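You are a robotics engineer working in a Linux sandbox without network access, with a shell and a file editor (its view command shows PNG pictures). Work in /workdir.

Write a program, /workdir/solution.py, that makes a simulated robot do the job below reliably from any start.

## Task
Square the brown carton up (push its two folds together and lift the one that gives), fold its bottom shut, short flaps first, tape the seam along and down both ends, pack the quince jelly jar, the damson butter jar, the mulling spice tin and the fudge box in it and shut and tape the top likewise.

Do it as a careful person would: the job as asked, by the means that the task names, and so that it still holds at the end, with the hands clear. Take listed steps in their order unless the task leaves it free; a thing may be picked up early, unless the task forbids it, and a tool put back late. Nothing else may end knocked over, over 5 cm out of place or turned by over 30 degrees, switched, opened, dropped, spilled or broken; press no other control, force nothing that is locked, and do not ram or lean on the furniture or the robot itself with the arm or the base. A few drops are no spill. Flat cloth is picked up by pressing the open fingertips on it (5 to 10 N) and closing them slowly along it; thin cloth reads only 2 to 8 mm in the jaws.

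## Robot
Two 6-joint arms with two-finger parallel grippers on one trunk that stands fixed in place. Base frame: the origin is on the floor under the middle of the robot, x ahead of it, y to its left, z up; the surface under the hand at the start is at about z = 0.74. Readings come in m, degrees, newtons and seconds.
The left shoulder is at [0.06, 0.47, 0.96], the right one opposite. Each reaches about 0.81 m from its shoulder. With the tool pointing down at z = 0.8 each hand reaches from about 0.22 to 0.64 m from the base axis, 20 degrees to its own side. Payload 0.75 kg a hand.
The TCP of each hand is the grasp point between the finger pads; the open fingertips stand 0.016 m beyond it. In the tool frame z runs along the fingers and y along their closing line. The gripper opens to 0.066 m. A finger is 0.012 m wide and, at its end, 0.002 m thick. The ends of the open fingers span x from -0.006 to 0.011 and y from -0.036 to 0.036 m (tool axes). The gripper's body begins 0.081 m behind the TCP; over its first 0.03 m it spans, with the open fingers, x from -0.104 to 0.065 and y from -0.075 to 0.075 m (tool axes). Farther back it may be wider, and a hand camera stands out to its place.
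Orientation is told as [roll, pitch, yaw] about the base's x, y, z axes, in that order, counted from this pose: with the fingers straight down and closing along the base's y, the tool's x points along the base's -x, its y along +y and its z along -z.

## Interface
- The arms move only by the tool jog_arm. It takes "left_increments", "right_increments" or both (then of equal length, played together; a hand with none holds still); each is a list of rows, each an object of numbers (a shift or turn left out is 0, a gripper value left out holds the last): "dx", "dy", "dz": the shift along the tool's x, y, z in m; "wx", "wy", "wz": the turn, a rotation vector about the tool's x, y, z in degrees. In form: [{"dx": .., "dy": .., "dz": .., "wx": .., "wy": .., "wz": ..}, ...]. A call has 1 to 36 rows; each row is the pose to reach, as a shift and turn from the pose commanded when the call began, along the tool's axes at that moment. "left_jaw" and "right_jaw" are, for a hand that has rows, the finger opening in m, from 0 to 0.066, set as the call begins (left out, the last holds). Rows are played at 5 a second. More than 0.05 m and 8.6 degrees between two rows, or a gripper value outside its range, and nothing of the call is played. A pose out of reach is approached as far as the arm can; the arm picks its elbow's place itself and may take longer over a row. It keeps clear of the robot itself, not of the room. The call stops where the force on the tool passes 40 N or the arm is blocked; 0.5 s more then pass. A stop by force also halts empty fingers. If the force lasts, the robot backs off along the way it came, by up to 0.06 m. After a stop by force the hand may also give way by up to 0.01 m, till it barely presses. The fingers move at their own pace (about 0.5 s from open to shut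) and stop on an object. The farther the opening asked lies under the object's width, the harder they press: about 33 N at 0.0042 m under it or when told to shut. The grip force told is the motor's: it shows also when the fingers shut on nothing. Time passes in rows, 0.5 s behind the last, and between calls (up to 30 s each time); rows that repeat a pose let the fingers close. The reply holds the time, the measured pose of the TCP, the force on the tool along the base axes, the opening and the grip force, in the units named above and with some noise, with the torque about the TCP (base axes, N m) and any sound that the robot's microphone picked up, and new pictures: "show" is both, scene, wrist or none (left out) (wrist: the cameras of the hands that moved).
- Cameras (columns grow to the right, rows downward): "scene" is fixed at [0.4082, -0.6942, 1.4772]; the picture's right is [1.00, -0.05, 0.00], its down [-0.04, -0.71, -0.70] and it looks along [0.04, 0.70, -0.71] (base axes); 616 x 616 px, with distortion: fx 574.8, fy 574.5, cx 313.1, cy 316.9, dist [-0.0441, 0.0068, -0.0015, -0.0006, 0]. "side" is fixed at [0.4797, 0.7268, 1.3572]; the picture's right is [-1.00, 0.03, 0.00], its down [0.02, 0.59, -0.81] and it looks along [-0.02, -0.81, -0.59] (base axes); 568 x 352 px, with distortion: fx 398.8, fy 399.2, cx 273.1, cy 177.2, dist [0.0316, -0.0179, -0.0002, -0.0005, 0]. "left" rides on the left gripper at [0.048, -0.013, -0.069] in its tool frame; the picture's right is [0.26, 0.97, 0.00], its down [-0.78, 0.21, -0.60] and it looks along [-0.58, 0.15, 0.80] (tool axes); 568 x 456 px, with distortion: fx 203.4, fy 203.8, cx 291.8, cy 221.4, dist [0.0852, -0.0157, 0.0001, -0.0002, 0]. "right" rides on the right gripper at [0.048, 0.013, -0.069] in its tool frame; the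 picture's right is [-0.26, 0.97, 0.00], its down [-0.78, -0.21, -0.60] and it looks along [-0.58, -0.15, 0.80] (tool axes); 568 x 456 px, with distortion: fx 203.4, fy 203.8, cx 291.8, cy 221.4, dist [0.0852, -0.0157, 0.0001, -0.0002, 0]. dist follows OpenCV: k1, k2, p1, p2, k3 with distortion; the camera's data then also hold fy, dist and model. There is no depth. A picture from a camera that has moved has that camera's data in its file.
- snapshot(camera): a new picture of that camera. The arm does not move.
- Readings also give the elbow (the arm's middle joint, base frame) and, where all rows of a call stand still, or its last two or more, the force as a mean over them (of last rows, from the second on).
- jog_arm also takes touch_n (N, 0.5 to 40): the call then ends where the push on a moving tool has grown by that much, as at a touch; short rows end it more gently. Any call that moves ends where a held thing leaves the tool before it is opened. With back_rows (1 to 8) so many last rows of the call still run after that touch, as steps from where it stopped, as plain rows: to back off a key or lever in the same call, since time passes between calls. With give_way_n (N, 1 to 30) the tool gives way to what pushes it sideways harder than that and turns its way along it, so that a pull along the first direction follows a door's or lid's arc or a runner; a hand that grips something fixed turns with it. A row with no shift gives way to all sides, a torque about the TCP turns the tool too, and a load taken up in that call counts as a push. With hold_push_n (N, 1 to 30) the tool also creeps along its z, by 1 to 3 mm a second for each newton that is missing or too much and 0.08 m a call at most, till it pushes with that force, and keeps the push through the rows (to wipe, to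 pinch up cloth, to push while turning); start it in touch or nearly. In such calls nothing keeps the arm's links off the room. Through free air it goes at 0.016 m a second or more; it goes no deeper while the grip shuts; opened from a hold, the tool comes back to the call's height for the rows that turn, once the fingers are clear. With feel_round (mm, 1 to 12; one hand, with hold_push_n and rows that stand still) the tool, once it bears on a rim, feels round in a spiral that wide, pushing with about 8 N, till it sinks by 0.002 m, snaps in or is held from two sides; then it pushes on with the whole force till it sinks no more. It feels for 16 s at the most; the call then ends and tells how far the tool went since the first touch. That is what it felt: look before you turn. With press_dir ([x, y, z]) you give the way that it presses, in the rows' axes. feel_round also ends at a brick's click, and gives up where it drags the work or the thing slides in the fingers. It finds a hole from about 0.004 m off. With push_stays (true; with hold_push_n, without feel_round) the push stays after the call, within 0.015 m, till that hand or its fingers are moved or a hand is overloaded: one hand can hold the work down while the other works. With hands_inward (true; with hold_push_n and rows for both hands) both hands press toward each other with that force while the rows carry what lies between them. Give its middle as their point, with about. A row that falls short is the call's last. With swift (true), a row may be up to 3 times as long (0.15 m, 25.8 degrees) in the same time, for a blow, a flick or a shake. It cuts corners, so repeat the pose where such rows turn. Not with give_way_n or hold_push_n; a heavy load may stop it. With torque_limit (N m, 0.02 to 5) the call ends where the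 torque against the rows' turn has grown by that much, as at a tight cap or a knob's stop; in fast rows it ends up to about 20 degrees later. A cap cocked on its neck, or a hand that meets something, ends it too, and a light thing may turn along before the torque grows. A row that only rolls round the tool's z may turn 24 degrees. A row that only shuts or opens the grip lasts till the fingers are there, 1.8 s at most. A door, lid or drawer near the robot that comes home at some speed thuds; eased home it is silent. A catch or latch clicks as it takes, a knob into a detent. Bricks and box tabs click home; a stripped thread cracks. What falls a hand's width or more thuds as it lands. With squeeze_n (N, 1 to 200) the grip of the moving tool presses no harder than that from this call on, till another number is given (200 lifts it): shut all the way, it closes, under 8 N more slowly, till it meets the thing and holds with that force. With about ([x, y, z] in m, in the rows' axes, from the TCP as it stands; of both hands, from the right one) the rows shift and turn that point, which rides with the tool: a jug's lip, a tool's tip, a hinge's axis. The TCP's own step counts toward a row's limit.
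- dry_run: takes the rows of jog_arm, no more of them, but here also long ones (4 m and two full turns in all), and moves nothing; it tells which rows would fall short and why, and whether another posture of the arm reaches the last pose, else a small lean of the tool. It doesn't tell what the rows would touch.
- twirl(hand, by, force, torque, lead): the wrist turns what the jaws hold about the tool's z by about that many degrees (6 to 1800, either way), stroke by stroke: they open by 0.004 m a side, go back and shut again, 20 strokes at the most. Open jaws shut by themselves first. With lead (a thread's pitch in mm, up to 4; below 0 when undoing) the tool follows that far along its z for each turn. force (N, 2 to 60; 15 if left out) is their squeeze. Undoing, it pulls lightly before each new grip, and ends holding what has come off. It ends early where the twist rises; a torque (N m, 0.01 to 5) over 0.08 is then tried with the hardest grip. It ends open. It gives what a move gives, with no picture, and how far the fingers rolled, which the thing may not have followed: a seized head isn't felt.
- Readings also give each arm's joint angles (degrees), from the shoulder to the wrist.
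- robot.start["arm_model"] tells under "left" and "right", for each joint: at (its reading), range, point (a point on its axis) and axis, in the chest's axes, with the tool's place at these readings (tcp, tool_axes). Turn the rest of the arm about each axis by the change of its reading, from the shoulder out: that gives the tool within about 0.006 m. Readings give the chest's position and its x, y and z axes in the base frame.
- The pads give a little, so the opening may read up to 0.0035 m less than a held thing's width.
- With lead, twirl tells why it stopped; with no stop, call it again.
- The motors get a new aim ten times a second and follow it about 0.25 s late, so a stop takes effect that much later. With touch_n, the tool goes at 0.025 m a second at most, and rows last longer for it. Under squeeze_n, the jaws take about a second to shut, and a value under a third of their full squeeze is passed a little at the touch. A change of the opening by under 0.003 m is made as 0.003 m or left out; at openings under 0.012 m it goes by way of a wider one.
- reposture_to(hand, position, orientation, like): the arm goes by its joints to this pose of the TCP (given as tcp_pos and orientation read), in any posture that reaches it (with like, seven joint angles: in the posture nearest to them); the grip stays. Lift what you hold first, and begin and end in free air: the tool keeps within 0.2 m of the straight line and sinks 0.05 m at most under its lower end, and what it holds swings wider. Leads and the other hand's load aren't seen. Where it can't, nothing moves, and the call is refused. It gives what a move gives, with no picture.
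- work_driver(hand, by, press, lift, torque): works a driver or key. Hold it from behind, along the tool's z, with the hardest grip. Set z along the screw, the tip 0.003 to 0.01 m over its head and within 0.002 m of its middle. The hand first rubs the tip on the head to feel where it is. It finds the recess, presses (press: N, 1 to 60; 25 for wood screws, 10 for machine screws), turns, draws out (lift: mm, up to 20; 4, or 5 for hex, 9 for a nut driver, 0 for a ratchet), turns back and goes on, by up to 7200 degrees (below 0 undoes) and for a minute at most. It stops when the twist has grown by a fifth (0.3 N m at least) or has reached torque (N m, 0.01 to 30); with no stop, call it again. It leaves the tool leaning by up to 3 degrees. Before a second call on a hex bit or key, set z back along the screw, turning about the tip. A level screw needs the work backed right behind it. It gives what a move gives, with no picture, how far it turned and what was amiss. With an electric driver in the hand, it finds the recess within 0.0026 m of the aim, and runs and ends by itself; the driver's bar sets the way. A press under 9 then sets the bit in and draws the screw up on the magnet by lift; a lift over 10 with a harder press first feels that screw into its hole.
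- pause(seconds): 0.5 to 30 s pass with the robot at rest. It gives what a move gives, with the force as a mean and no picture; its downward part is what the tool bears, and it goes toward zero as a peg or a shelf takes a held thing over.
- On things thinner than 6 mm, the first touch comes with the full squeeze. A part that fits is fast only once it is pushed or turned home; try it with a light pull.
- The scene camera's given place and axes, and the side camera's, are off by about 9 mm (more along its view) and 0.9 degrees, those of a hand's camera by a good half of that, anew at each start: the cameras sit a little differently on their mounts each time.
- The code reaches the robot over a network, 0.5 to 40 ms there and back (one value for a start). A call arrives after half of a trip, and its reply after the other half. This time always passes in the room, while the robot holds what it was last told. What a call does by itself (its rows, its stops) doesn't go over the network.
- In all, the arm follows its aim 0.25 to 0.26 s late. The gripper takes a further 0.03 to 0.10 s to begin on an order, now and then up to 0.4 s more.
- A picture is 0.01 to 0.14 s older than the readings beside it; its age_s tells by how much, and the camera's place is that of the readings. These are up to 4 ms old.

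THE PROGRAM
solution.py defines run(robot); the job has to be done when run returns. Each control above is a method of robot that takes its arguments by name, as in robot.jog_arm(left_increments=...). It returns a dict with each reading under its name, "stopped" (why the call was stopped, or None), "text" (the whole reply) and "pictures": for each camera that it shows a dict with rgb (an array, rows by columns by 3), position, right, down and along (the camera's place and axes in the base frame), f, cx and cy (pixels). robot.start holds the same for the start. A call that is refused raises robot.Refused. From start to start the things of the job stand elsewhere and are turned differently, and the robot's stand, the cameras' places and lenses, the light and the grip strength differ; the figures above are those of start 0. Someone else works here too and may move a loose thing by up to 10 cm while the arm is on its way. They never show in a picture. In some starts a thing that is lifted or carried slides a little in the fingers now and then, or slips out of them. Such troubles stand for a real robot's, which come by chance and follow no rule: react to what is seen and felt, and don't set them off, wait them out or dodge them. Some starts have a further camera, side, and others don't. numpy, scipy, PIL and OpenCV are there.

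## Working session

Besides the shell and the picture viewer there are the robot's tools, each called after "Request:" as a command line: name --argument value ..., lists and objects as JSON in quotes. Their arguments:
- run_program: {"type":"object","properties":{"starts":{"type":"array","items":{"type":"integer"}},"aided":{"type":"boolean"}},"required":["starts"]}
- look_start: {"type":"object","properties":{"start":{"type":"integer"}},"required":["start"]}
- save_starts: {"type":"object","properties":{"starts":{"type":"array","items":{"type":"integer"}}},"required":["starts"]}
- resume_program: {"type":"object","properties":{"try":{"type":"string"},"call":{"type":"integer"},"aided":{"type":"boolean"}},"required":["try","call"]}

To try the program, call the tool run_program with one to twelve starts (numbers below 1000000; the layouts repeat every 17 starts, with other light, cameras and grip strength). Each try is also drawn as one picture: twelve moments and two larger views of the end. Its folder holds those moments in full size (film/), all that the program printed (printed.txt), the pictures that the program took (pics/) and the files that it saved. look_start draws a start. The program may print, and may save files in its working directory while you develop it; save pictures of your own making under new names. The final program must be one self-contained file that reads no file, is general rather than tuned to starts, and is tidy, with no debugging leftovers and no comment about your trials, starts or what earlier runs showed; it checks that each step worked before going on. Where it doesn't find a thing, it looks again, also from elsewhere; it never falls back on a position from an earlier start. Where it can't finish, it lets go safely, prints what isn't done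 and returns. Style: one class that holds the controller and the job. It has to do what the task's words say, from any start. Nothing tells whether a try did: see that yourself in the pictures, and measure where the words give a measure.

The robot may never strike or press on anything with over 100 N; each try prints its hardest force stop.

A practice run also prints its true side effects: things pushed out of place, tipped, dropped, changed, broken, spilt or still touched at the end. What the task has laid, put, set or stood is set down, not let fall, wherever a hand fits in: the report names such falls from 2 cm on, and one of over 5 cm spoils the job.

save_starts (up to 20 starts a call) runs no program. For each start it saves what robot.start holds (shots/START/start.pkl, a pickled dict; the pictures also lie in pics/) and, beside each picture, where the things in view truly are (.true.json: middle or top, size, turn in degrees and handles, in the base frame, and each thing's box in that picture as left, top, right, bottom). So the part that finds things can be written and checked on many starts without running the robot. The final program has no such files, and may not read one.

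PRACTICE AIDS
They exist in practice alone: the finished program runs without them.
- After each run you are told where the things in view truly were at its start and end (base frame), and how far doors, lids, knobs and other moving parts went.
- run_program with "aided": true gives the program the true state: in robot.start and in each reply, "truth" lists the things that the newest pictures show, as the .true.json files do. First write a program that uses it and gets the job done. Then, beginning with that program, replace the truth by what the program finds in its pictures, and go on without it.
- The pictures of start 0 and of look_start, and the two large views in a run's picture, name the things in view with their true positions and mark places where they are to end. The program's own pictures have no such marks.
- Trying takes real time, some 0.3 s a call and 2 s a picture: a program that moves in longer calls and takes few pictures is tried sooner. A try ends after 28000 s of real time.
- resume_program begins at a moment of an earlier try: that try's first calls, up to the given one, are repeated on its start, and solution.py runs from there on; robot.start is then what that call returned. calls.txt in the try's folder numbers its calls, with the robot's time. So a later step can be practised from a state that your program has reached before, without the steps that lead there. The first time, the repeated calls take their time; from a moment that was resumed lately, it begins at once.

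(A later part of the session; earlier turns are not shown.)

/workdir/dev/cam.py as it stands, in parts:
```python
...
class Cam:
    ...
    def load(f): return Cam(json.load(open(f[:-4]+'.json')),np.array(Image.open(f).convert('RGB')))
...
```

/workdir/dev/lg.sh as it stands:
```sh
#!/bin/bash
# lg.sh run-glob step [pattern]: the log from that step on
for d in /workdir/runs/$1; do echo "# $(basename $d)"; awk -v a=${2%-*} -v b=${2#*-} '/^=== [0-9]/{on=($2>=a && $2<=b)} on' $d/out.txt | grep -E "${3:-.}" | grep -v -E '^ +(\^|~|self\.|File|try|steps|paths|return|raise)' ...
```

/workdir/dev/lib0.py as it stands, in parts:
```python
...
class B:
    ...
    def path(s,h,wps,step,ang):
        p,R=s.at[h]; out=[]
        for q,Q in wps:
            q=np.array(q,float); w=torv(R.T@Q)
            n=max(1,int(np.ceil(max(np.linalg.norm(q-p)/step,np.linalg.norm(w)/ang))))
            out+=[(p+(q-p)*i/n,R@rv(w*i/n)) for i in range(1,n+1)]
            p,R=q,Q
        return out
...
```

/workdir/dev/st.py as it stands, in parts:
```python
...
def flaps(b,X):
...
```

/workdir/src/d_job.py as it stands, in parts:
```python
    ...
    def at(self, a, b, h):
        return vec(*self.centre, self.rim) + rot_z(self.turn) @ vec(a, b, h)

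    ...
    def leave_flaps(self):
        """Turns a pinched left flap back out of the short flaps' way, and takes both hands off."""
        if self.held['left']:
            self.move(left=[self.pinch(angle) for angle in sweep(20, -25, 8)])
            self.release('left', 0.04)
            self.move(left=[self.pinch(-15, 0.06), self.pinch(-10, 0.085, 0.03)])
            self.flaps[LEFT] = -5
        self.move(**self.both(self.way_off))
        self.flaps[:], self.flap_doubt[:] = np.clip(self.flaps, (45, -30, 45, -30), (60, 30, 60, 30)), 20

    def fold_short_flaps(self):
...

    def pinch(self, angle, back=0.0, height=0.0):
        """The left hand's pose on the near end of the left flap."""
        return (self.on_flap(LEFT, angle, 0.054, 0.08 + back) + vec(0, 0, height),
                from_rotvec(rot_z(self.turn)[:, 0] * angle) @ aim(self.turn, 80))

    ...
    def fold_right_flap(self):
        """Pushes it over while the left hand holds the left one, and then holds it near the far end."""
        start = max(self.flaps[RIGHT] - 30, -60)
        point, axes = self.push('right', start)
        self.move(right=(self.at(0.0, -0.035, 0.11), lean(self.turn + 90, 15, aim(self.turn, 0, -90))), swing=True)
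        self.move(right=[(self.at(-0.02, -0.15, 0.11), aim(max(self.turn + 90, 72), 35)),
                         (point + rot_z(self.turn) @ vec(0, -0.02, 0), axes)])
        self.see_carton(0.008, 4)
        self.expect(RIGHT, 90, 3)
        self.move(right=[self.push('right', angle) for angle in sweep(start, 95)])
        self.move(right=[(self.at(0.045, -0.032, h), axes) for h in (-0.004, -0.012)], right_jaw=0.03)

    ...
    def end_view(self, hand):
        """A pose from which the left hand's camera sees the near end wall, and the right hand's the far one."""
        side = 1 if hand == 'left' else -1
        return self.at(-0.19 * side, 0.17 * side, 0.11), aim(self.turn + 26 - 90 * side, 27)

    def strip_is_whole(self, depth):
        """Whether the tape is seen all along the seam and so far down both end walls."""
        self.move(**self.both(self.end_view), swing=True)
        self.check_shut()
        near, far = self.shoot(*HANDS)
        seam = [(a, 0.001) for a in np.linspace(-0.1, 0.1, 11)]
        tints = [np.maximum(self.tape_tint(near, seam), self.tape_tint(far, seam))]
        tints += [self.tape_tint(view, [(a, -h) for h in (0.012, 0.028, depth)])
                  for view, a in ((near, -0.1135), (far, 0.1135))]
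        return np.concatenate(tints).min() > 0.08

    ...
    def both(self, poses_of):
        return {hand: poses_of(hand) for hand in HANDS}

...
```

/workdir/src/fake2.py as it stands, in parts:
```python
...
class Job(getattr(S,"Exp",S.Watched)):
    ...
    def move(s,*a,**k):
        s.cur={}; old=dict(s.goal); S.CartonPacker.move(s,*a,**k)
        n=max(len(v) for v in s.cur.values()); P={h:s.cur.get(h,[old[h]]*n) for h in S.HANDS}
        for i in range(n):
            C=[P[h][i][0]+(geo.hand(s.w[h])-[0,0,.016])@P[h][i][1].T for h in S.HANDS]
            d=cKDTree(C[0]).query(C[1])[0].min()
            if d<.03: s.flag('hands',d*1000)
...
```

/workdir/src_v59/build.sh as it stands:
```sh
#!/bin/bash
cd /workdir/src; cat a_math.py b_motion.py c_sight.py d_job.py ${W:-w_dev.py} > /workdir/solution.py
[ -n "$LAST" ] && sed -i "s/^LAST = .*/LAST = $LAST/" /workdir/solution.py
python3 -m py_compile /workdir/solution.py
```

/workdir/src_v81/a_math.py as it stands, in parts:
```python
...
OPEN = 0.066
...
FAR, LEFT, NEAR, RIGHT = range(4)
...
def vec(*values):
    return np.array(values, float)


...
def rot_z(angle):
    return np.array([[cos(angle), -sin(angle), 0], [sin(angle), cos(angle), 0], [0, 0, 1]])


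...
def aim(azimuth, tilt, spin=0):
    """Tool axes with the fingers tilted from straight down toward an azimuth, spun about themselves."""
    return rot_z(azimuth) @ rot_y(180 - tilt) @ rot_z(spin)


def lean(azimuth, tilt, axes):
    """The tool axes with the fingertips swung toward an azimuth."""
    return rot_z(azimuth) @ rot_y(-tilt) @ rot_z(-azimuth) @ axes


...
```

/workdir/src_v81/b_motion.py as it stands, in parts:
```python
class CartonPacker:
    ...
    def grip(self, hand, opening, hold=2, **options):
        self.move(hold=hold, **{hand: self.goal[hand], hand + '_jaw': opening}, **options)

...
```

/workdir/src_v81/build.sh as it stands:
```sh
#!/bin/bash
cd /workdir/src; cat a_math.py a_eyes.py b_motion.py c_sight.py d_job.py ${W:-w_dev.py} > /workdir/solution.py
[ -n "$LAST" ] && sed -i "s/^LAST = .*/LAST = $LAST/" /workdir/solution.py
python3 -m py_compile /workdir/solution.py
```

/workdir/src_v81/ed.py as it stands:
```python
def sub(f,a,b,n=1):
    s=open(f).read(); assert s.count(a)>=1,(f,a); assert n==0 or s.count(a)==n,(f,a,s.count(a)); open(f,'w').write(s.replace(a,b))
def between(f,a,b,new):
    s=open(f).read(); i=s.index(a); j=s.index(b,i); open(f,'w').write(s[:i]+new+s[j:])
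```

```bash
cd /workdir/dev; W=200 ./lg.sh 082_start455 2-3 | tail -62
```

```text
[71] stand_up:1220(360,-101,871) A-22 t88 sk13 F0 L2 N0 R1 |r e=[0 2 8] F=[-4 -6 1] w=3
[72] stand_up:1220(360,-101,866) A-22 t88 sk13 F0 L2 N0 R1 |r e=[0 2 6] F=[2 1 5] w=3
[73] stand_up:1220(359,-103,866) A-22 t90 sk13 F0 L2 N0 R1 |r e=[0 2 4] F=[2 3 8] w=3
[74] stand_up:1220(360,-102,866) A-22 t90 sk13 F0 L2 N0 R1 |r e=[0 3 8] F=[11 13 19] w=3
[75] stand_up:1221(360,-100,866) A-22 t90 sk13 F0 L3 N0 R1 |r e=[0 2 4] F=[10 15 7] w=3
 see#7 ag[89 31 56 12] 0.6s [360 -101] A-22 sk13 fl[0 0 0 1] ERR[0 -1 0 0][0 -2 0 0]
[80] shear_square:1237(360,-100,866) A-22 t90 sk13 F0 L3 N0 R1 |l e=[-2 1 -3] F=[-1 18 1] w=0
[81] shear_square:1239(388,-112,866) A-22 t90 sk-10 F0 L3 N1 R1 |l e=[-4 1 -1] F=[-6 20 0] w=0
[82] shear_square:1240(388,-112,866) A-22 t90 sk-10 F0 L3 N1 R1 |l e=[-2 -1 -3] F=[2 -19 -4] w=0
[83] shear_square:1241(388,-112,866) A-22 t90 sk-10 F0 L3 N1 R1 |l e=[-2 1 -1] F=[0 -18 0] w=40
 see#8 ag[83 9 54 22] 0.6s [386 -113] A-22 sk-9 fl[0 0 -3 0] ERR[-2 -1 0 0][0 -3 -3 -1]
[88] stand_up:1226(380,-110,866) A-21 t90 sk-2 F0 L2 N1 R1 |r e=[1 1 5] F=[-8 -12 -4] w=50
[89] stand_up:1228(380,-112,866) A-21 t90 sk-2 F0 L2 N1 R1 |r e=[-1 1 -4] F=[14 14 4] w=50
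=== 3 fold the bottom shut call=89 W=201
 see#9 ag[85 11 58 62] 0.6s [378 -112] A-21 sk-2 fl[0 0 -6 0] ERR[-1 0 0 0][0 -1 -7 -1]
[94] short:1284(380,-112,866) A-21 t90 sk-2 F0 L2 N1 R1 |l e=[-2 1 2] F=[0 -13 -2] w=40 |r e=[-2 0 0] F=[-12 -12 -4] w=66
 see#10 ag[61 29 50 5] 0.5s [379 -112] A-21 sk-1 fl[0 0 -6 0] ERR[-1 0 0 0][0 -1 -6 -1]
[99] short:1287(362,-104,866) A-21 t90 sk2 F110 L-2 N1 R1 |l e=[-1 -1 0] F=[-2 12 2] w=40 |r e=[3 0 5] F=[16 12 4] w=66
[100] short:1289(384,-122,866) A-19 t90 sk2 F104 L-1 N82 R0 |l e=[-6 -8 22] F=[-4 -7 16] w=40
[101] short:1290(385,-121,866) A-18 t90 sk3 F60 L-1 N101 R0 |r e=[0 0 -1] F=[-10 -7 -6] w=66
 see#11 ag[72 17 7 12] 0.6s [387 -114] A-23 sk-2 fl[59 0 100 0] ERR[2 7 -5 -5][-1 1 -1 0] BAD
[106] short:1295(385,-121,866) A-18 t90 sk3 F60 L-1 N103 R0 |r e=[0 0 -2] F=[16 15 4] w=66
[107] short:1299(382,-124,866) A-20 t90 sk2 F102 L-1 N105 R-2 |r e=[-1 2 -1] F=[9 11 2] w=66
[108] short:1300(382,-124,866) A-20 t90 sk2 F102 L-1 N105 R-2 |l e=[-3 0 -1] F=[2 -18 -1] w=40
[109] meet_left_flap:1338(382,-124,866) A-20 t90 sk2 F102 L-1 N105 R-2 |l e=[0 0 -2] F=[-1 -14 -6] w=50
 see#12 ag[58 16 13 11] 0.5s [382 -125] A-21 sk1 fl[99 0 99 0] ERR[-1 -1 -1 -1][-3 1 -5 2]
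[114] meet_left_flap:1340(382,-124,866) A-20 t90 sk2 F102 L-1 N105 R-2 |l e=[-3 1 0] F=[-2 15 3] w=50
[115] meet_left_flap:1341(382,-124,866) A-20 t90 sk2 F102 L0 N105 R-2 |l e=[-2 0 -1] F=[-3 15 1] w=2
[116] left_flap:1324(383,-126,866) A-20 t90 sk2 F102 L37 N104 R-2 |l e=[1 1 5] F=[-1 18 6] w=2
[117] left_flap:1324(385,-130,867) A-19 t90 sk3 F102 L54 N104 R-2 |l e=[5 3 18] F=[-1 24 14] w=6
[119] right_flap:1348(381,-132,868) A-20 t89 sk2 F100 L64 N100 R-2 |l e=[-2 -3 12] F=[0 -12 0] w=3
[119] right_flap:1348(381,-132,868) A-20 t89 sk2 F100 L64 N100 R-2 |r e=[0 1 0] F=[-1 -1 2] w=63
 RETRY the right arm was blocked
[120] leave:1262(382,-128,886) A-21 t88 sk2 F109 L-27 N106 R-5 |l e=[-2 -3 21] F=[0 -16 -4] w=2
[121] leave:1263(382,-128,886) A-21 t87 sk2 F111 L-14 N107 R-5 |l e=[0 -1 20] F=[2 -14 -6] w=41
[122] leave:1264(382,-128,887) A-20 t87 sk1 F112 L-15 N107 R-4 |l e=[3 0 16] F=[0 1 -6] w=40
[123] leave:1266(383,-129,1018) A-20 t87 sk1 F112 L-15 N107 R-4 |l e=[1 1 17] F=[0 -10 -4] w=40 |r e=[0 0 1] F=[2 0 -8] w=62
 see#13 ag[-12 -18 20 52] 6.5s [401 -131] A-20 sk-3 fl[81 9 81 -21] ERR[18 -3 0 -3][-31 24 -26 -17] BAD
[130] short:1284(537,-154,1025) A-19 t88 sk-2 F0 L-17 R-4 |l e=[-1 -3 5] F=[0 -3 5] w=40 |r e=[-1 3 2] F=[-1 2 6] w=64
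 see#14 LOST ag[0 0 0 0] 5.8s [401 -131] A-20 sk-3 fl[81 9 81 -21] ERR[-135 23 -1 -2][81 26 0 -17] BAD
[135] look_twice:841(518,-158,1055) A-19 t88 sk0 F0 L-17 R-4 |l e=[0 0 -3] F=[0 3 -8] w=40 |r e=[-1 0 -7] F=[2 1 -7] w=64
 see#15 LOST ag[0 0 0 0] 5.9s [401 -131] A-20 sk-3 fl[81 9 81 -21] ERR[-117 26 -1 -3][81 26 0 -17] BAD
[140] look_twice:844(538,-156,1023) A-20 t88 sk-1 F0 L-17 R-4 |l e=[-2 3 2] F=[-2 -4 5] w=40 |r e=[0 1 1] F=[-1 1 5] w=64
 RETRY the carton is not to be seen
[141] leave:1266(526,-148,1031) A-20 t89 sk-1 F0 L-16 R-4 |l e=[-2 1 -2] F=[2 1 -9] w=40 |r e=[0 4 -8] F=[2 2 -7] w=64
 see#16 LOST ag[0 0 0 0] 6.3s [401 -131] A-20 sk-3 fl[60 9 60 -21] ERR[-125 17 0 -2][60 26 0 -17] BAD
[146] look_twice:841(506,-152,1072) A-20 t89 sk-1 F0 L-16 R-4 |l e=[-1 1 -1] F=[0 1 -6] w=40 |r e=[0 1 -8] F=[2 2 -9] w=64
 see#17 LOST ag[0 0 0 0] 6.2s [401 -131] A-20 sk-3 fl[60 9 60 -21] ERR[-105 21 0 -2][60 26 0 -17] BAD
[151] look_twice:844(523,-150,1036) A-20 t88 sk-1 F0 L-16 R-4 |l e=[0 1 -1] F=[-2 -5 6] w=40 |r e=[-3 2 -2] F=[0 1 5] w=64
 RETRY the carton is not to be seen
[152] leave:1266(510,-144,1045) A-20 t89 sk-1 F0 L-16 R-4 |l e=[1 1 -5] F=[0 0 -8] w=40 |r e=[-2 2 -8] F=[2 1 -8] w=64
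 see#18 LOST ag[0 0 0 0] 6.5s [401 -131] A-20 sk-3 fl[60 9 60 -21] ERR[-108 13 0 -2][60 26 0 -17] BAD
[157] look_twice:841(491,-146,1086) A-19 t89 sk0 F0 L-16 R-4 |l e=[0 1 -3] F=[1 2 -8] w=40 |r e=[-1 1 -6] F=[2 2 -7] w=64
 see#19 LOST ag[0 0 0 0] 6.4s [401 -131] A-20 sk-3 fl[60 9 60 -21] ERR[-89 14 -1 -3][60 26 0 -17] BAD
[162] look_twice:844(508,-144,1050) A-20 t88 sk-1 F0 L-16 R-4 |l e=[-1 -1 -2] F=[-1 -5 7] w=40 |r e=[-3 3 -2] F=[1 2 6] w=64
=== FAILED Traceback (most recent call last):
 action()
RuntimeError: the carton is not to be seen
[167] back_off:1017(508,-144,1049) A-20 t88 sk-1 F0 L-16 R-4 |r e=[-3 3 -3] F=[-2 -1 3] w=64
[168] back_off:1019(508,-142,1067) A-20 t88 sk-1 F0 L-16 R-4 |r e=[0 2 -2] F=[-11 -14 -8] w=64
[169] back_off:1017(508,-142,1068) A-21 t88 sk-2 F0 L-16 R-4 |l e=[-1 0 -4] F=[-2 -2 4] w=66
[170] back_off:1019(508,-142,1068) A-21 t88 sk-2 F0 L-16 R-4 |l e=[0 -1 -6] F=[1 6 -8] w=66
```

```bash
cd /workdir/runs; python3 - <<'EOF'
import pickle,glob,numpy as np
from PIL import Image
L=pickle.load(open('082_start455/log.pkl','rb'))
for l in L[116:121]:
    print(l['n'],l['control'],l['L'].get('stopped'),l['L']['right_wrist_force'],l['L']['right_tcp_pos'],l['L']['right_grip_width'])
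fs=[sorted(glob.glob(f'082_start{s}/pics/*_{c}.png'))[k] for s,k in ((450,-2),(454,-2)) for c in ('left','right')]
ims=[np.array(Image.open(f).convert('RGB')) for f in fs]; print(fs)
Image.fromarray(np.vstack([np.hstack(ims[:2]),np.hstack(ims[2:])])).save('/tmp/m.png')
EOF
ls 082_start455/pics | sed -n '1,200p' | grep png | tr '\n' ' '; grep "seam\|tint" 082_start450/out.txt | grep tint | head -4
```

```text
117 jog_arm None [1.9, -3.1, -4.2] [0.3784, -0.1379, 0.9045] 0.0643
118 jog_arm stopped in row 4 (right hand): the force on the tool passed its limit at 40 N (the readings are from after the stop); the commanded pose is now the measured one [-1.9, -1.1, 2.3] [0.3727, -0.143, 0.9113] 0.063
119 jog_arm None [-1.4, -1.1, 1.5] [0.3729, -0.1424, 0.9112] 0.063
120 jog_arm None [-3.4, -2.3, -0.1] [0.3738, -0.1425, 0.9112] 0.0603
121 jog_arm None [-3.1, -1.6, 0.6] [0.3738, -0.1425, 0.9111] 0.0613
['082_start450/pics/675_left.png', '082_start450/pics/676_right.png', '082_start454/pics/304_left.png', '082_start454/pics/305_right.png']
000_left.png 000_right.png 000_scene.png 000_side.png 004_scene.png 005_side.png 006_left.png 007_right.png 010_left.png 011_scene.png 012_side.png 013_right.png 014_scene.png 024_scene.png 025_side.png 026_left.png 027_right.png 030_scene.png 031_side.png 032_left.png 033_right.png 066_scene.png 067_side.png 068_left.png 069_right.png 072_scene.png 073_side.png 074_left.png 075_right.png 090_scene.png 091_side.png 092_left.png 093_right.png 099_scene.png 100_side.png 101_left.png 102_right.png 105_scene.png 106_side.png 107_left.png 108_right.png 110_scene.png 111_side.png 112_left.png 113_right.png 118_scene.png 119_side.png 120_left.png 121_right.png 127_scene.png 128_side.png 129_left.png 130_right.png 143_scene.png 144_side.png 145_left.png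 146_right.png 151_scene.png 152_side.png 153_left.png 154_right.png 156_scene.png 157_side.png 158_left.png 159_right.png 162_scene.png 163_side.png 164_left.png 165_right.png 167_scene.png 168_side.png 169_left.png 170_right.png 173_scene.png 174_side.png 175_left.png 176_right.png 178_scene.png 179_side.png 180_left.png 181_right.png 183_scene.png 184_right.png 185_left.png 186_side.png    tint left -39.0 [89, 90, 90, 94, 96, 84, 35, -33, -39, -39, 0]
   tint right -70.0 [-28, -70, -38, -13, 38, 93, 89, 86, 82, 62, 39]
   tint left 103.0 [139, 121, 111, 107, 114, 104, 99, 104, 102, 106, 80, 40, 11, 1, -4, -4, 0, -1, -5, -1]
   tint right 76.0 [77, 80, 78, 74, 75, 77, 76, 77, 77, 75, 56, 28, 7, -2, -2, -2, -2, -3, -3, -2]
```

View /tmp/m.png

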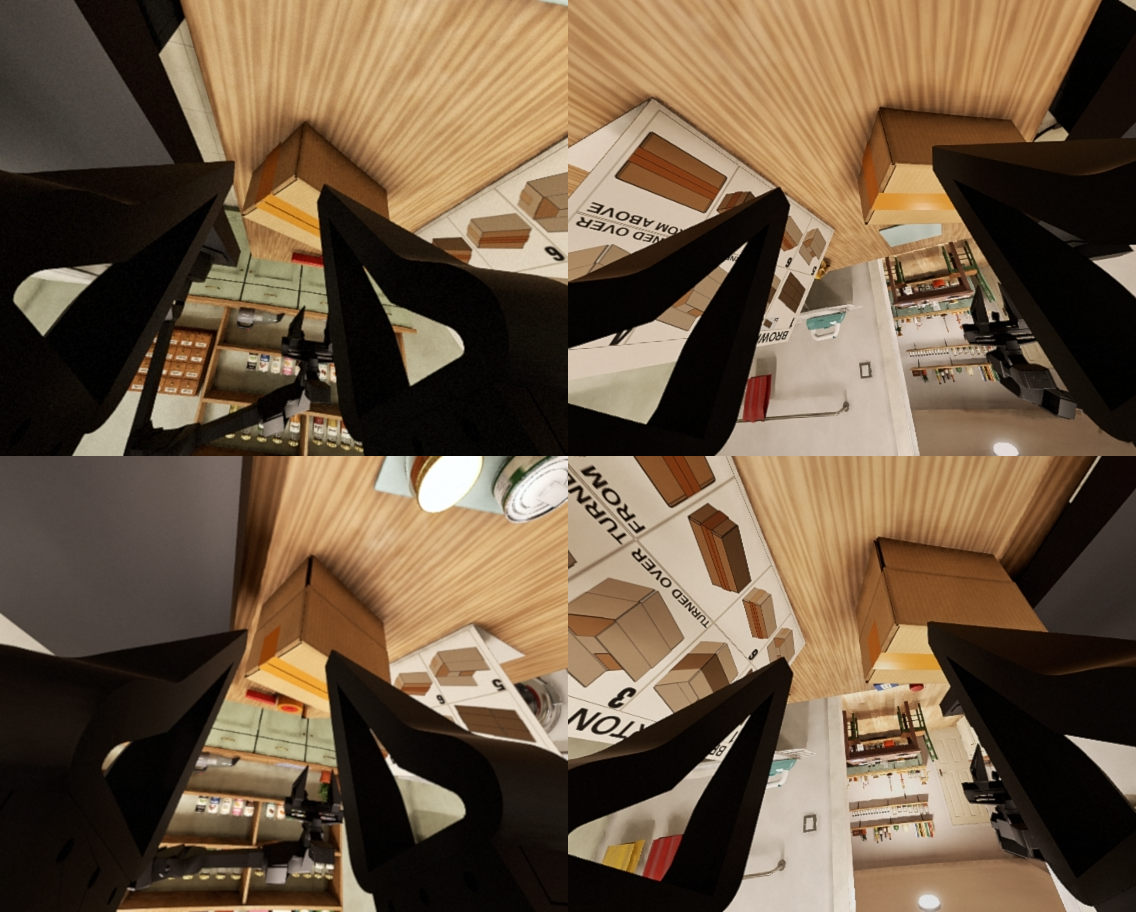

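```bash
cd /workdir/dev; cat sf.py; python3 sf.py "079_*" "082_*" 2>&1 | cut -c1-220 | head -50
```

```text
import sys,glob,re,numpy as np
for run in sys.argv[1].split(','):
  for d in sorted(glob.glob('/workdir/runs/'+run)):
    L=open(d+'/out.txt').read().splitlines(); step=None; rows=[]
    for s in L:
        m=re.match(r'=== (\d+)',s)
        if m: step=int(m[1])
        m=re.search(r'\] (fold_short_flaps|meet_left_flap):\d+ t=\S+ S\((-?\d+),(-?\d+),\d+\) A(-?\d+) t\d+ sk(-?\d+) (.*?)\|',s)
        if m: rows.append((step,m[1],int(m[2]),int(m[3]),int(m[4]),dict((k,int(v)) for k,v in re.findall(r'([FLNR])(-?\d+)',m[6]))))
    o=''
    for i,r in enumerate(rows):
        if r[1]=='meet_left_flap' and rows[i-1][1]!='meet_left_flap':
            a,b,c=rows[i-3],rows[i-2],rows[i-1]; A=np.radians(a[4]); dx,dy=b[2]-a[2],b[3]-a[3]
            o+=f" | s{r[0]} F0={a[5].get('F')} da={dx*np.cos(A)+dy*np.sin(A):4.0f} db={-dx*np.sin(A)+dy*np.cos(A):3.0f} dA={b[4]-a[4]} F{c[5].get('F')} N{c[5].get('N')} R{c[5].get('R')}"
    print(d.split('/')[-1],o)
079_start430  | s3 F0=60 da=  -4 db= -7 dA=-1 F106 N96 R-7 | s14 F0=57 da=   1 db= -1 dA=0 F102 N100 R-57
079_start431  | s3 F0=59 da=  -2 db= -7 dA=-1 F102 N99 R-6
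079_start432  | s3 F0=59 da=  -7 db= -9 dA=-2 F106 N89 R-5 | s14 F0=56 da=   0 db=  0 dA=0 F101 N98 R-55
079_start433  | s3 F0=60 da=  -3 db= -6 dA=-1 F105 N100 R-5 | s14 F0=58 da=   0 db=  0 dA=0 F102 N100 R-56
079_start434  | s3 F0=58 da=  -3 db= -7 dA=-2 F103 N96 R-4 | s14 F0=55 da=   0 db=  0 dA=0 F101 N102 R-54
079_start435  | s3 F0=59 da= -10 db= -9 dA=-2 F107 N87 R-6 | s14 F0=56 da=   0 db= -2 dA=0 F102 N99 R-54
079_start436  | s3 F0=58 da=  -4 db= -8 dA=-2 F104 N91 R-5 | s14 F0=57 da=   0 db=  0 dA=0 F100 N100 R-56
079_start437  | s3 F0=57 da=  -9 db= -6 dA=-2 F106 N85 R-5 | s14 F0=56 da=   0 db=  0 dA=0 F104 N96 R-54
079_start438  | s3 F0=60 da=  -3 db= -6 dA=-1 F106 N95 R-5 | s14 F0=56 da=   0 db=  0 dA=0 F102 N101 R-56
079_start439  | s3 F0=58 da=  -3 db= -6 dA=-1 F103 N95 R-6 | s14 F0=57 da=   0 db= -2 dA=0 F102 N98 R-56
079_start440  | s3 F0=60 da=  -9 db= -8 dA=-2 F107 N84 R-5 | s14 F0=56 da=   0 db=  0 dA=0 F102 N100 R-54
079_start441  | s3 F0=59 da= -11 db= -8 dA=-2 F107 N85 R-5 | s14 F0=57 da=   1 db= -2 dA=0 F102 N101 R-55
```

```bash
cd /workdir/runs; python3 - <<'EOF'
import numpy as np
from PIL import Image
d='082_start455/pics/'
def g(n,box=None,s=1):
    im=Image.open(d+n+'.png').convert('RGB')
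    if box: im=im.crop(box)
    im=im.resize((560,450)); return np.uint8(255*(np.array(im)/255.)**.6)
Image.fromarray(np.vstack([np.hstack([g('129_left'),g('130_right')]),np.hstack([g('146_right'),g('143_scene',(100,50,500,371))])])).save('/tmp/m.png')
EOF
```

```text
(no output)
```

View /tmp/m.png

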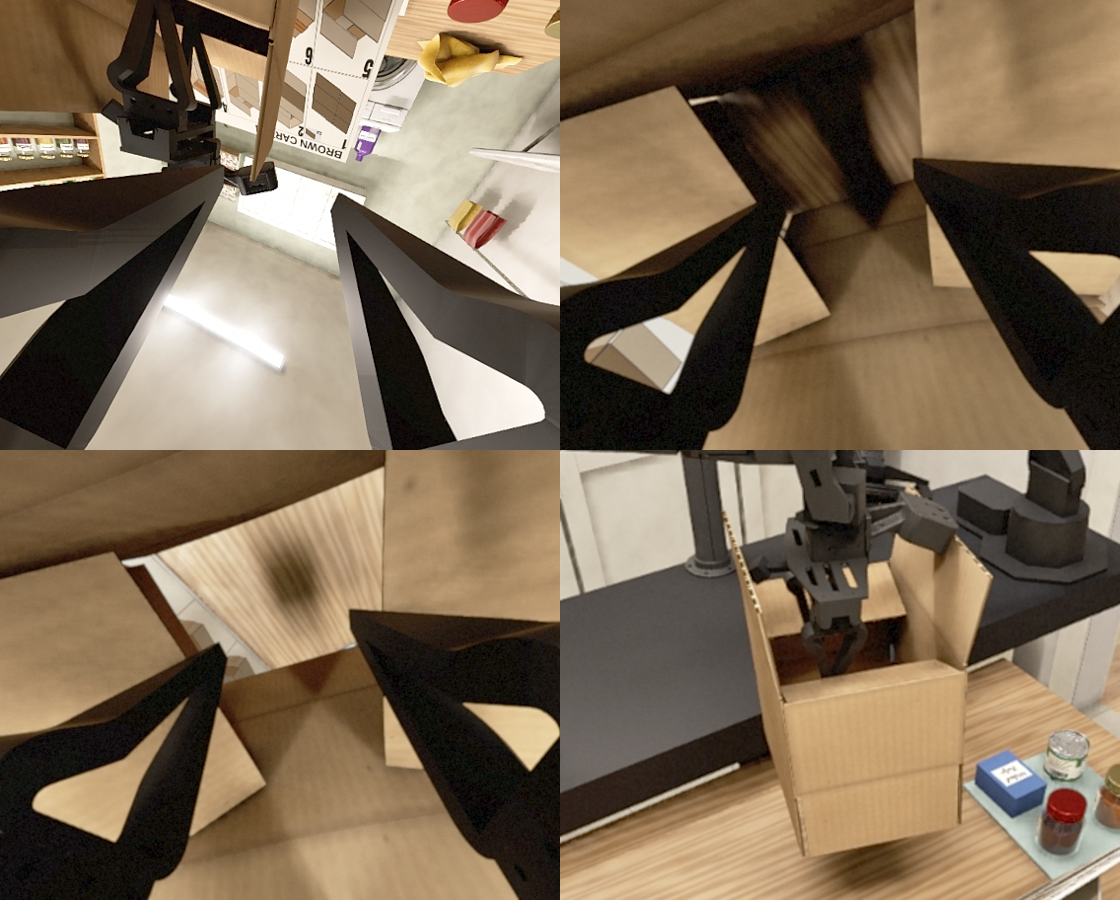

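```bash
cd /workdir/runs; cat ../dev/geo.py | head -40; python3 - <<'EOF'
import numpy as np
from PIL import Image
d='082_start455/pics/'
def g(n,box=None,s=1):
    im=Image.open(d+n+'.png').convert('RGB')
    if box: im=im.crop(box)
    im=im.resize((560,450),Image.BICUBIC); return np.uint8(255*(np.array(im)/255.)**.5)
Image.fromarray(np.vstack([np.hstack([g('127_scene',(170,130,420,331)),g('143_scene',(170,50,420,251))]),np.hstack([g('128_side',(200,20,440,213)),g('183_scene')])])).save('/tmp/m.png')
EOF
```

```text
from lib0 import *
def boxpts(x,y,d,n=(4,5,3)):
    P=np.array(np.meshgrid(np.linspace(*x,n[0]),np.linspace(*y,n[1]),np.linspace(*d,n[2]))).reshape(3,-1).T
    return np.c_[P[:,:2],.016-P[:,2]]
def hand(w):
    P=[]
    for d in np.linspace(0,.092,16):
        for x in (max(-.03,-.006-d*.3),min(.04,.008+d*.38)):
            for y in (w/2,min(w/2+.003+d*.466,w/2+.042)): P+=[(x,y,.016-d),(x,-y,.016-d)]
    return np.r_[P,boxpts((-.03,.04),(-.075,.075),(.094,.12),(6,9,3)),boxpts((.04,.065),(-.025,.025),(.095,.115),(3,3,2)),boxpts((-.115,-.07),(-.03,.03),(.112,.155),(4,4,4)),boxpts((-.07,.035),(-.03,.03),(.13,.2),(5,3,4))]
def clear(P,long=(0,0),short=(0,0)):
    "P in carton frame (a,b,height over inside floor): signed distance to the solid round the funnel"
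    out=np.full(P.shape[:-1],1.)
    for k,half,top,angs in ((0,.1045,.093,short),(1,.070,.097,long)):
        for s,ang in zip((1,-1),angs):
            u=s*P[...,k]-half; h=P[...,2]-top; o=np.abs(P[...,1-k])-(.072,.107)[k]
            t=np.array([sn(ang),cs(ang)]); e=.075*t
            dw=np.hypot(u,np.maximum(h,0)); c=np.clip(u*t[0]+h*t[1],0,.075); df=np.hypot(u-c*t[0],h-c*t[1])
            under=(u>0)&(u*t[1]-h*t[0]>0)&(h<e[1])
            d=np.minimum(dw,df); d=np.where(o>0,np.hypot(d,o),np.where(under,-np.minimum(d,e[1]-h),d))
            out=np.minimum(out,d)
    return out.min(-1)
def best(c,A,a,b,zt,long,short,azs=range(0,360,15),off=(0,),w=.06,hnd='left'):
    G=hand(w); res=[]
    for az in azs:
        for t in range(0,55,5):
            for sp in (0,180):
                for o in off:
                    R=aim(az,t,sp); p=V(a-o*cs(az),b-o*sn(az),zt)-.016*R[:,2]
                    pw=V(*c,.748)+Rz(A)@p; Rw=Rz(A)@R
                    q=max((ik(hnd,pw,Rw,flip=f) for f in (0,1)),key=margin)
                    if margin(q)<5 or q[2]<24: continue
                    res.append((round(1000*clear(p+G@R.T,long,short)),az,t,sp,o))
    return max(res) if res else None
if __name__=='__main__':
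  for c in ((.33,-.02),(.33,-.06),(.35,-.10),(.35,-.14)):
    for A in (0,-30,-60):
      for long,short in (((55,55),(0,0)),((55,55),(55,55))):
        print(c,f'd={np.hypot(c[0]-.06,c[1]-.47):.2f}',A,short[0],end=' ')
        for n,a,b,zt in (('jarR',0,-.04,.06),('jarL',0,.04,.06),('tinN',-.075,0,.04),('tinF',.075,0,.04)): print(n,best(c,A,a,b,zt,long,short),end=' ')
```

View /tmp/m.png

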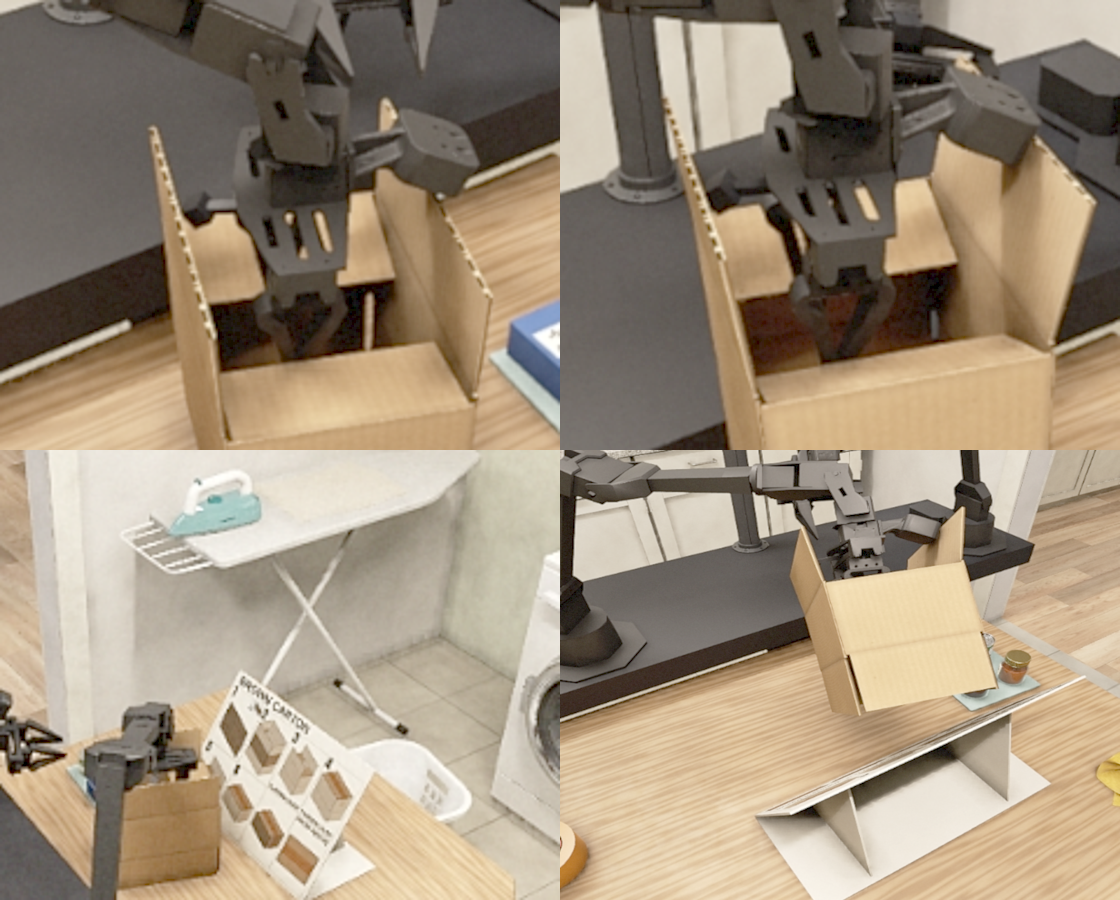

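```bash
cd /workdir/dev; cat > /tmp/ev.py <<'EOF'
import sys,json,numpy as np,cv2,itertools
from PIL import Image
sys.path.insert(0,'/workdir'); import solution as S
cam={'left':([0.048,-0.013,-0.069],[0.26,0.97,0],[-0.78,0.21,-0.60],[-0.58,0.15,0.80]),'right':([0.048,0.013,-0.069],[-0.26,0.97,0],[-0.78,-0.21,-0.60],[-0.58,-0.15,0.80])}
K=np.array([[203.4,0,291.8],[0,203.8,221.4],[0,0,1]]); D=np.array([0.0852,-0.0157,0,0,0])
import glob
res={}
for hand,side in (('left',1),('right',-1)):
    fs=[sorted(glob.glob(f'/workdir/runs/082_start{s}/pics/*_{hand}.png'))[-1] for s in (450,451,452,453,456,457)]
    m=np.max([np.array(Image.open(f).convert('RGB')).max(2) for f in fs],0)<70
    m=cv2.morphologyEx(np.uint8(m),cv2.MORPH_OPEN,np.ones((5,5))); m=cv2.undistort(m,K,D); m[[0,-1]]=1; m[:,[0,-1]]=1
    dist=cv2.distanceTransform(1-m,cv2.DIST_L2,3)
    c=cam[hand]; R=np.array(c[1:]).T
    for a,b,h,az,t in itertools.product((.19,.21),(.14,.17),(.11,.14),range(20,70,6),range(27,60,4)):
        p=np.array([-a*side,b*side,h]); A=S.aim(az-90*side,t); o=p-.016*A[:,2]+A@c[0]; C=A@R
        wall=np.array([(-.1135*side,bb,hh) for bb in (-.075,0,.075) for hh in (0,-.05,-.1)]); seam=np.array([(aa,bb,0) for aa in np.linspace(-.1,.1,11) for bb in (-.055,0,.055)])
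        L=(np.r_[wall,seam]-o)@C; u=np.rint(L[:,:2]/L[:,2:]*203.5+K[:2,2]).astype(int)
        d=dist[np.clip(u[:,1],0,455),np.clip(u[:,0],0,567)]
        res.setdefault((a,b,h,az,t),[]).append((d[:9].min(),d[9:].min()))
for k,v in sorted(res.items(),key=lambda kv:-np.min(kv[1]))[:12]: print(k,np.round(v).tolist())
for k,v in sorted(res.items(),key=lambda kv:-np.min(kv[1])):
    if k[:3]==(.19,.17,.11) and np.min(v)>15: print(k,np.round(v).tolist())
EOF
python3 /tmp/ev.py
```

```text
(0.19, 0.17, 0.14, 38, 47) [[27.0, 26.0], [26.0, 33.0]]
(0.21, 0.17, 0.14, 44, 47) [[33.0, 23.0], [36.0, 32.0]]
(0.21, 0.17, 0.14, 38, 47) [[40.0, 23.0], [32.0, 28.0]]
(0.19, 0.17, 0.14, 44, 47) [[23.0, 29.0], [30.0, 36.0]]
(0.19, 0.17, 0.11, 38, 51) [[31.0, 23.0], [29.0, 31.0]]
(0.21, 0.14, 0.14, 56, 47) [[22.0, 35.0], [22.0, 38.0]]
(0.19, 0.14, 0.14, 50, 43) [[21.0, 23.0], [28.0, 29.0]]
(0.21, 0.14, 0.11, 50, 51) [[27.0, 23.0], [21.0, 33.0]]
(0.21, 0.17, 0.14, 50, 47) [[21.0, 32.0], [39.0, 36.0]]
(0.19, 0.17, 0.11, 44, 51) [[21.0, 25.0], [32.0, 33.0]]
(0.21, 0.17, 0.11, 38, 51) [[37.0, 20.0], [34.0, 27.0]]
(0.21, 0.17, 0.11, 44, 51) [[28.0, 20.0], [39.0, 31.0]]
(0.19, 0.17, 0.11, 38, 51) [[31.0, 23.0], [29.0, 31.0]]
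(0.19, 0.17, 0.11, 44, 51) [[21.0, 25.0], [32.0, 33.0]]
(0.19, 0.17, 0.11, 32, 51) [[33.0, 17.0], [25.0, 27.0]]
```

```bash
cd /workdir/src; cat > /tmp/e.py <<'EOF'
from ed import *
sub('d_job.py', "self.at(-0.19 * side, 0.17 * side, 0.11), aim(self.turn + 26 - 90 * side, 27)", "self.at(-0.2 * side, 0.17 * side, 0.135), aim(self.turn + 41 - 90 * side, 47)")
sub('d_job.py', "np.concatenate(tints).min() > 0.08", "np.concatenate(tints).min() > 0.1")
sub('d_job.py', '''            self.flaps[LEFT] = -5
        self.move(**self.both(self.way_off))
''', '''            self.flaps[LEFT] = -5
        self.free_right_fingers()
        self.move(**self.both(self.way_off))
''')
sub('d_job.py', '''    def pinch(self, angle,''', '''    def free_right_fingers(self):
        """Open fingers can lock between the short flaps as between barbs, so they close before they are drawn out."""
        self.grip('right', 0.02)

    def pinch(self, angle,''')
sub('d_job.py', '''        self.move(right=(self.at(0.0, -0.035, 0.11), lean(self.turn + 90, 15, aim(self.turn, 0, -90))), swing=True)
        self.move(right=[(self.at(-0.02, -0.15, 0.11), aim(max(self.turn + 90, 72), 35)),
                         (point + rot_z(self.turn) @ vec(0, -0.02, 0), axes)])
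''', '''        self.free_right_fingers()
        self.move(right=(self.at(0.0, -0.035, 0.11), lean(self.turn + 90, 15, aim(self.turn, 0, -90))), swing=True)
        self.move(right=[(self.at(-0.02, -0.15, 0.11), aim(max(self.turn + 90, 72), 35)),
                         (point + rot_z(self.turn) @ vec(0, -0.02, 0), axes)], right_jaw=OPEN)
''')
EOF
PYTHONPATH=. python3 /tmp/e.py; bash build.sh; python3 fake2.py | grep -E "^(6|7|17|18) |FAIL|ok"; cd ../dev;  python3 sf.py "082_*"; ./lg.sh "082_*" 9 "grasp|packed|see#" | cut -c1-150 | grep -E "^#|grasp|packed|fud" | head -50
```

```text
0 ok 564; 1 ok 539; 2 ok 584; 3 ok 563; 4 ok 553; 5 ok 556; 6 ok 515; 7 ok 519; 8 ok 565; 9 ok 579; 10 ok 578; 11 ok 511; 12 ok 577; 13 ok 581; 14 ok 555; 15 ok 516; 16 ok 579; 
7 roll_over 1675 right gun : 4:13
082_start450  | s3 F0=59 da=  -5 db= -7 dA=-2 F105 N95 R-5 | s14 F0=55 da=   0 db=  0 dA=0 F99 N101 R-55
082_start451  | s3 F0=60 da=  -0 db= -8 dA=0 F100 N105 R-5 | s14 F0=57 da=   0 db=  0 dA=0 F99 N105 R-56
082_start452  | s3 F0=59 da=  -6 db= -9 dA=-1 F106 N91 R-6 | s14 F0=56 da=  -1 db= -1 dA=0 F106 N97 R-55
082_start453  | s3 F0=58 da=  -1 db= -8 dA=-2 F104 N96 R-6 | s14 F0=57 da=  -1 db= -1 dA=0 F102 N99 R-56
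082_start454  | s3 F0=58 da=  -4 db= -8 dA=-1 F104 N94 R-5
082_start455  | s3 F0=60 da=  -2 db= -4 dA=-2 F102 N105 R-2
082_start456  | s3 F0=60 da=  -1 db= -8 dA=0 F100 N103 R-6 | s14 F0=56 da=   0 db=  0 dA=0 F99 N103 R-56
082_start457  | s3 F0=61 da=  -2 db= -9 dA=0 F101 N105 R-5 | s14 F0=56 da=   0 db=  0 dA=0 F102 N101 R-54
# 082_start450
 grasp fudge box 6 -0.022 room 20
 grasp fudge box 2 -0.022 room 18
 packed#51 fudge box True
 see#52 ag[33 42 54 63] 0.5s [342 -52] A0 sk-1 fl[0 -56 -1 -57] ERR[0 0 0 0][0 -1 -1 -2] fud[60 -29 17]t0
# 082_start451
 grasp fudge box 6 -0.022 room 14
 grasp fudge box 6 -0.022 room 15
 packed#41 fudge box True
 see#42 ag[36 61 49 57] 0.5s [344 -50] A0 sk-1 fl[1 -56 0 -59] ERR[-2 -1 0 0][1 -2 0 -2] fud[63 -27 17]t0
# 082_start452
 grasp fudge box -30 -0.022 room 20
 grasp fudge box -27 -0.022 room 18
 packed#44 fudge box True
 see#45 ag[30 78 34 58] 0.5s [342 -56] A0 sk1 fl[0 -53 0 -57] ERR[-1 5 0 -1][0 -1 0 -2] fud[62 -33 18]t1
# 082_start453
 grasp fudge box 78 -0.022 room 18
 grasp fudge box -98 -0.022 room 18
 packed#42 fudge box True
 see#43 ag[59 84 47 63] 0.5s [339 -55] A1 sk0 fl[-1 -56 1 -57] ERR[-4 -1 0 0][-1 -2 1 -1] fud[65 -30 18]t0
# 082_start454
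# 082_start455
# 082_start456
 grasp fudge box 6 -0.022 room 15
 grasp fudge box 2 -0.022 room 16
 packed#45 fudge box True
 see#46 ag[59 50 54 57] 0.5s [378 -30] A0 sk-1 fl[0 -53 -1 -58] ERR[5 3 0 0][0 -1 -1 -2] fud[57 -29 17]t0
# 082_start457
 grasp fudge box -6 -0.022 room 18
 grasp fudge box -2 -0.022 room 13
 packed#40 fudge box True
 see#41 ag[95 58 47 72] 0.4s [344 -50] A0 sk-2 fl[0 -55 0 -54] ERR[-2 2 0 0][0 -2 0 0] fud[71 -35 17]t0
```

```bash
cd /workdir/src; ls; cat build.sh; wc -l *.py; ls /workdir/runs | tail -12
```

```text
a_eyes.py
a_math.py
b_motion.py
build.sh
c_sight.py
d_job.py
ed.py
fake2.py
guns.json
t1.py
t2.py
unused.py
w_dev.py
wrap.py
x_flip.py
x_pop.py
x_sh.py
x_tape.py
z_final.py
#!/bin/bash
cd /workdir/src; cat a_math.py a_eyes.py b_motion.py c_sight.py d_job.py ${W:-w_dev.py} > /workdir/solution.py
[ -n "$LAST" ] && sed -i "s/^LAST = .*/LAST = $LAST/" /workdir/solution.py
python3 -m py_compile /workdir/solution.py
   262 a_eyes.py
   169 a_math.py
   193 b_motion.py
   343 c_sight.py
   921 d_job.py
     4 ed.py
   131 fake2.py
    14 t1.py
    11 t2.py
    24 unused.py
   245 w_dev.py
    31 wrap.py
    26 x_flip.py
    36 x_pop.py
    19 x_sh.py
    58 x_tape.py
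    16 z_final.py
  2503 total
081_start508
081_start509
081_start510
081_start511
082_start450
082_start451
082_start452
082_start453
082_start454
082_start455
082_start456
082_start457
```

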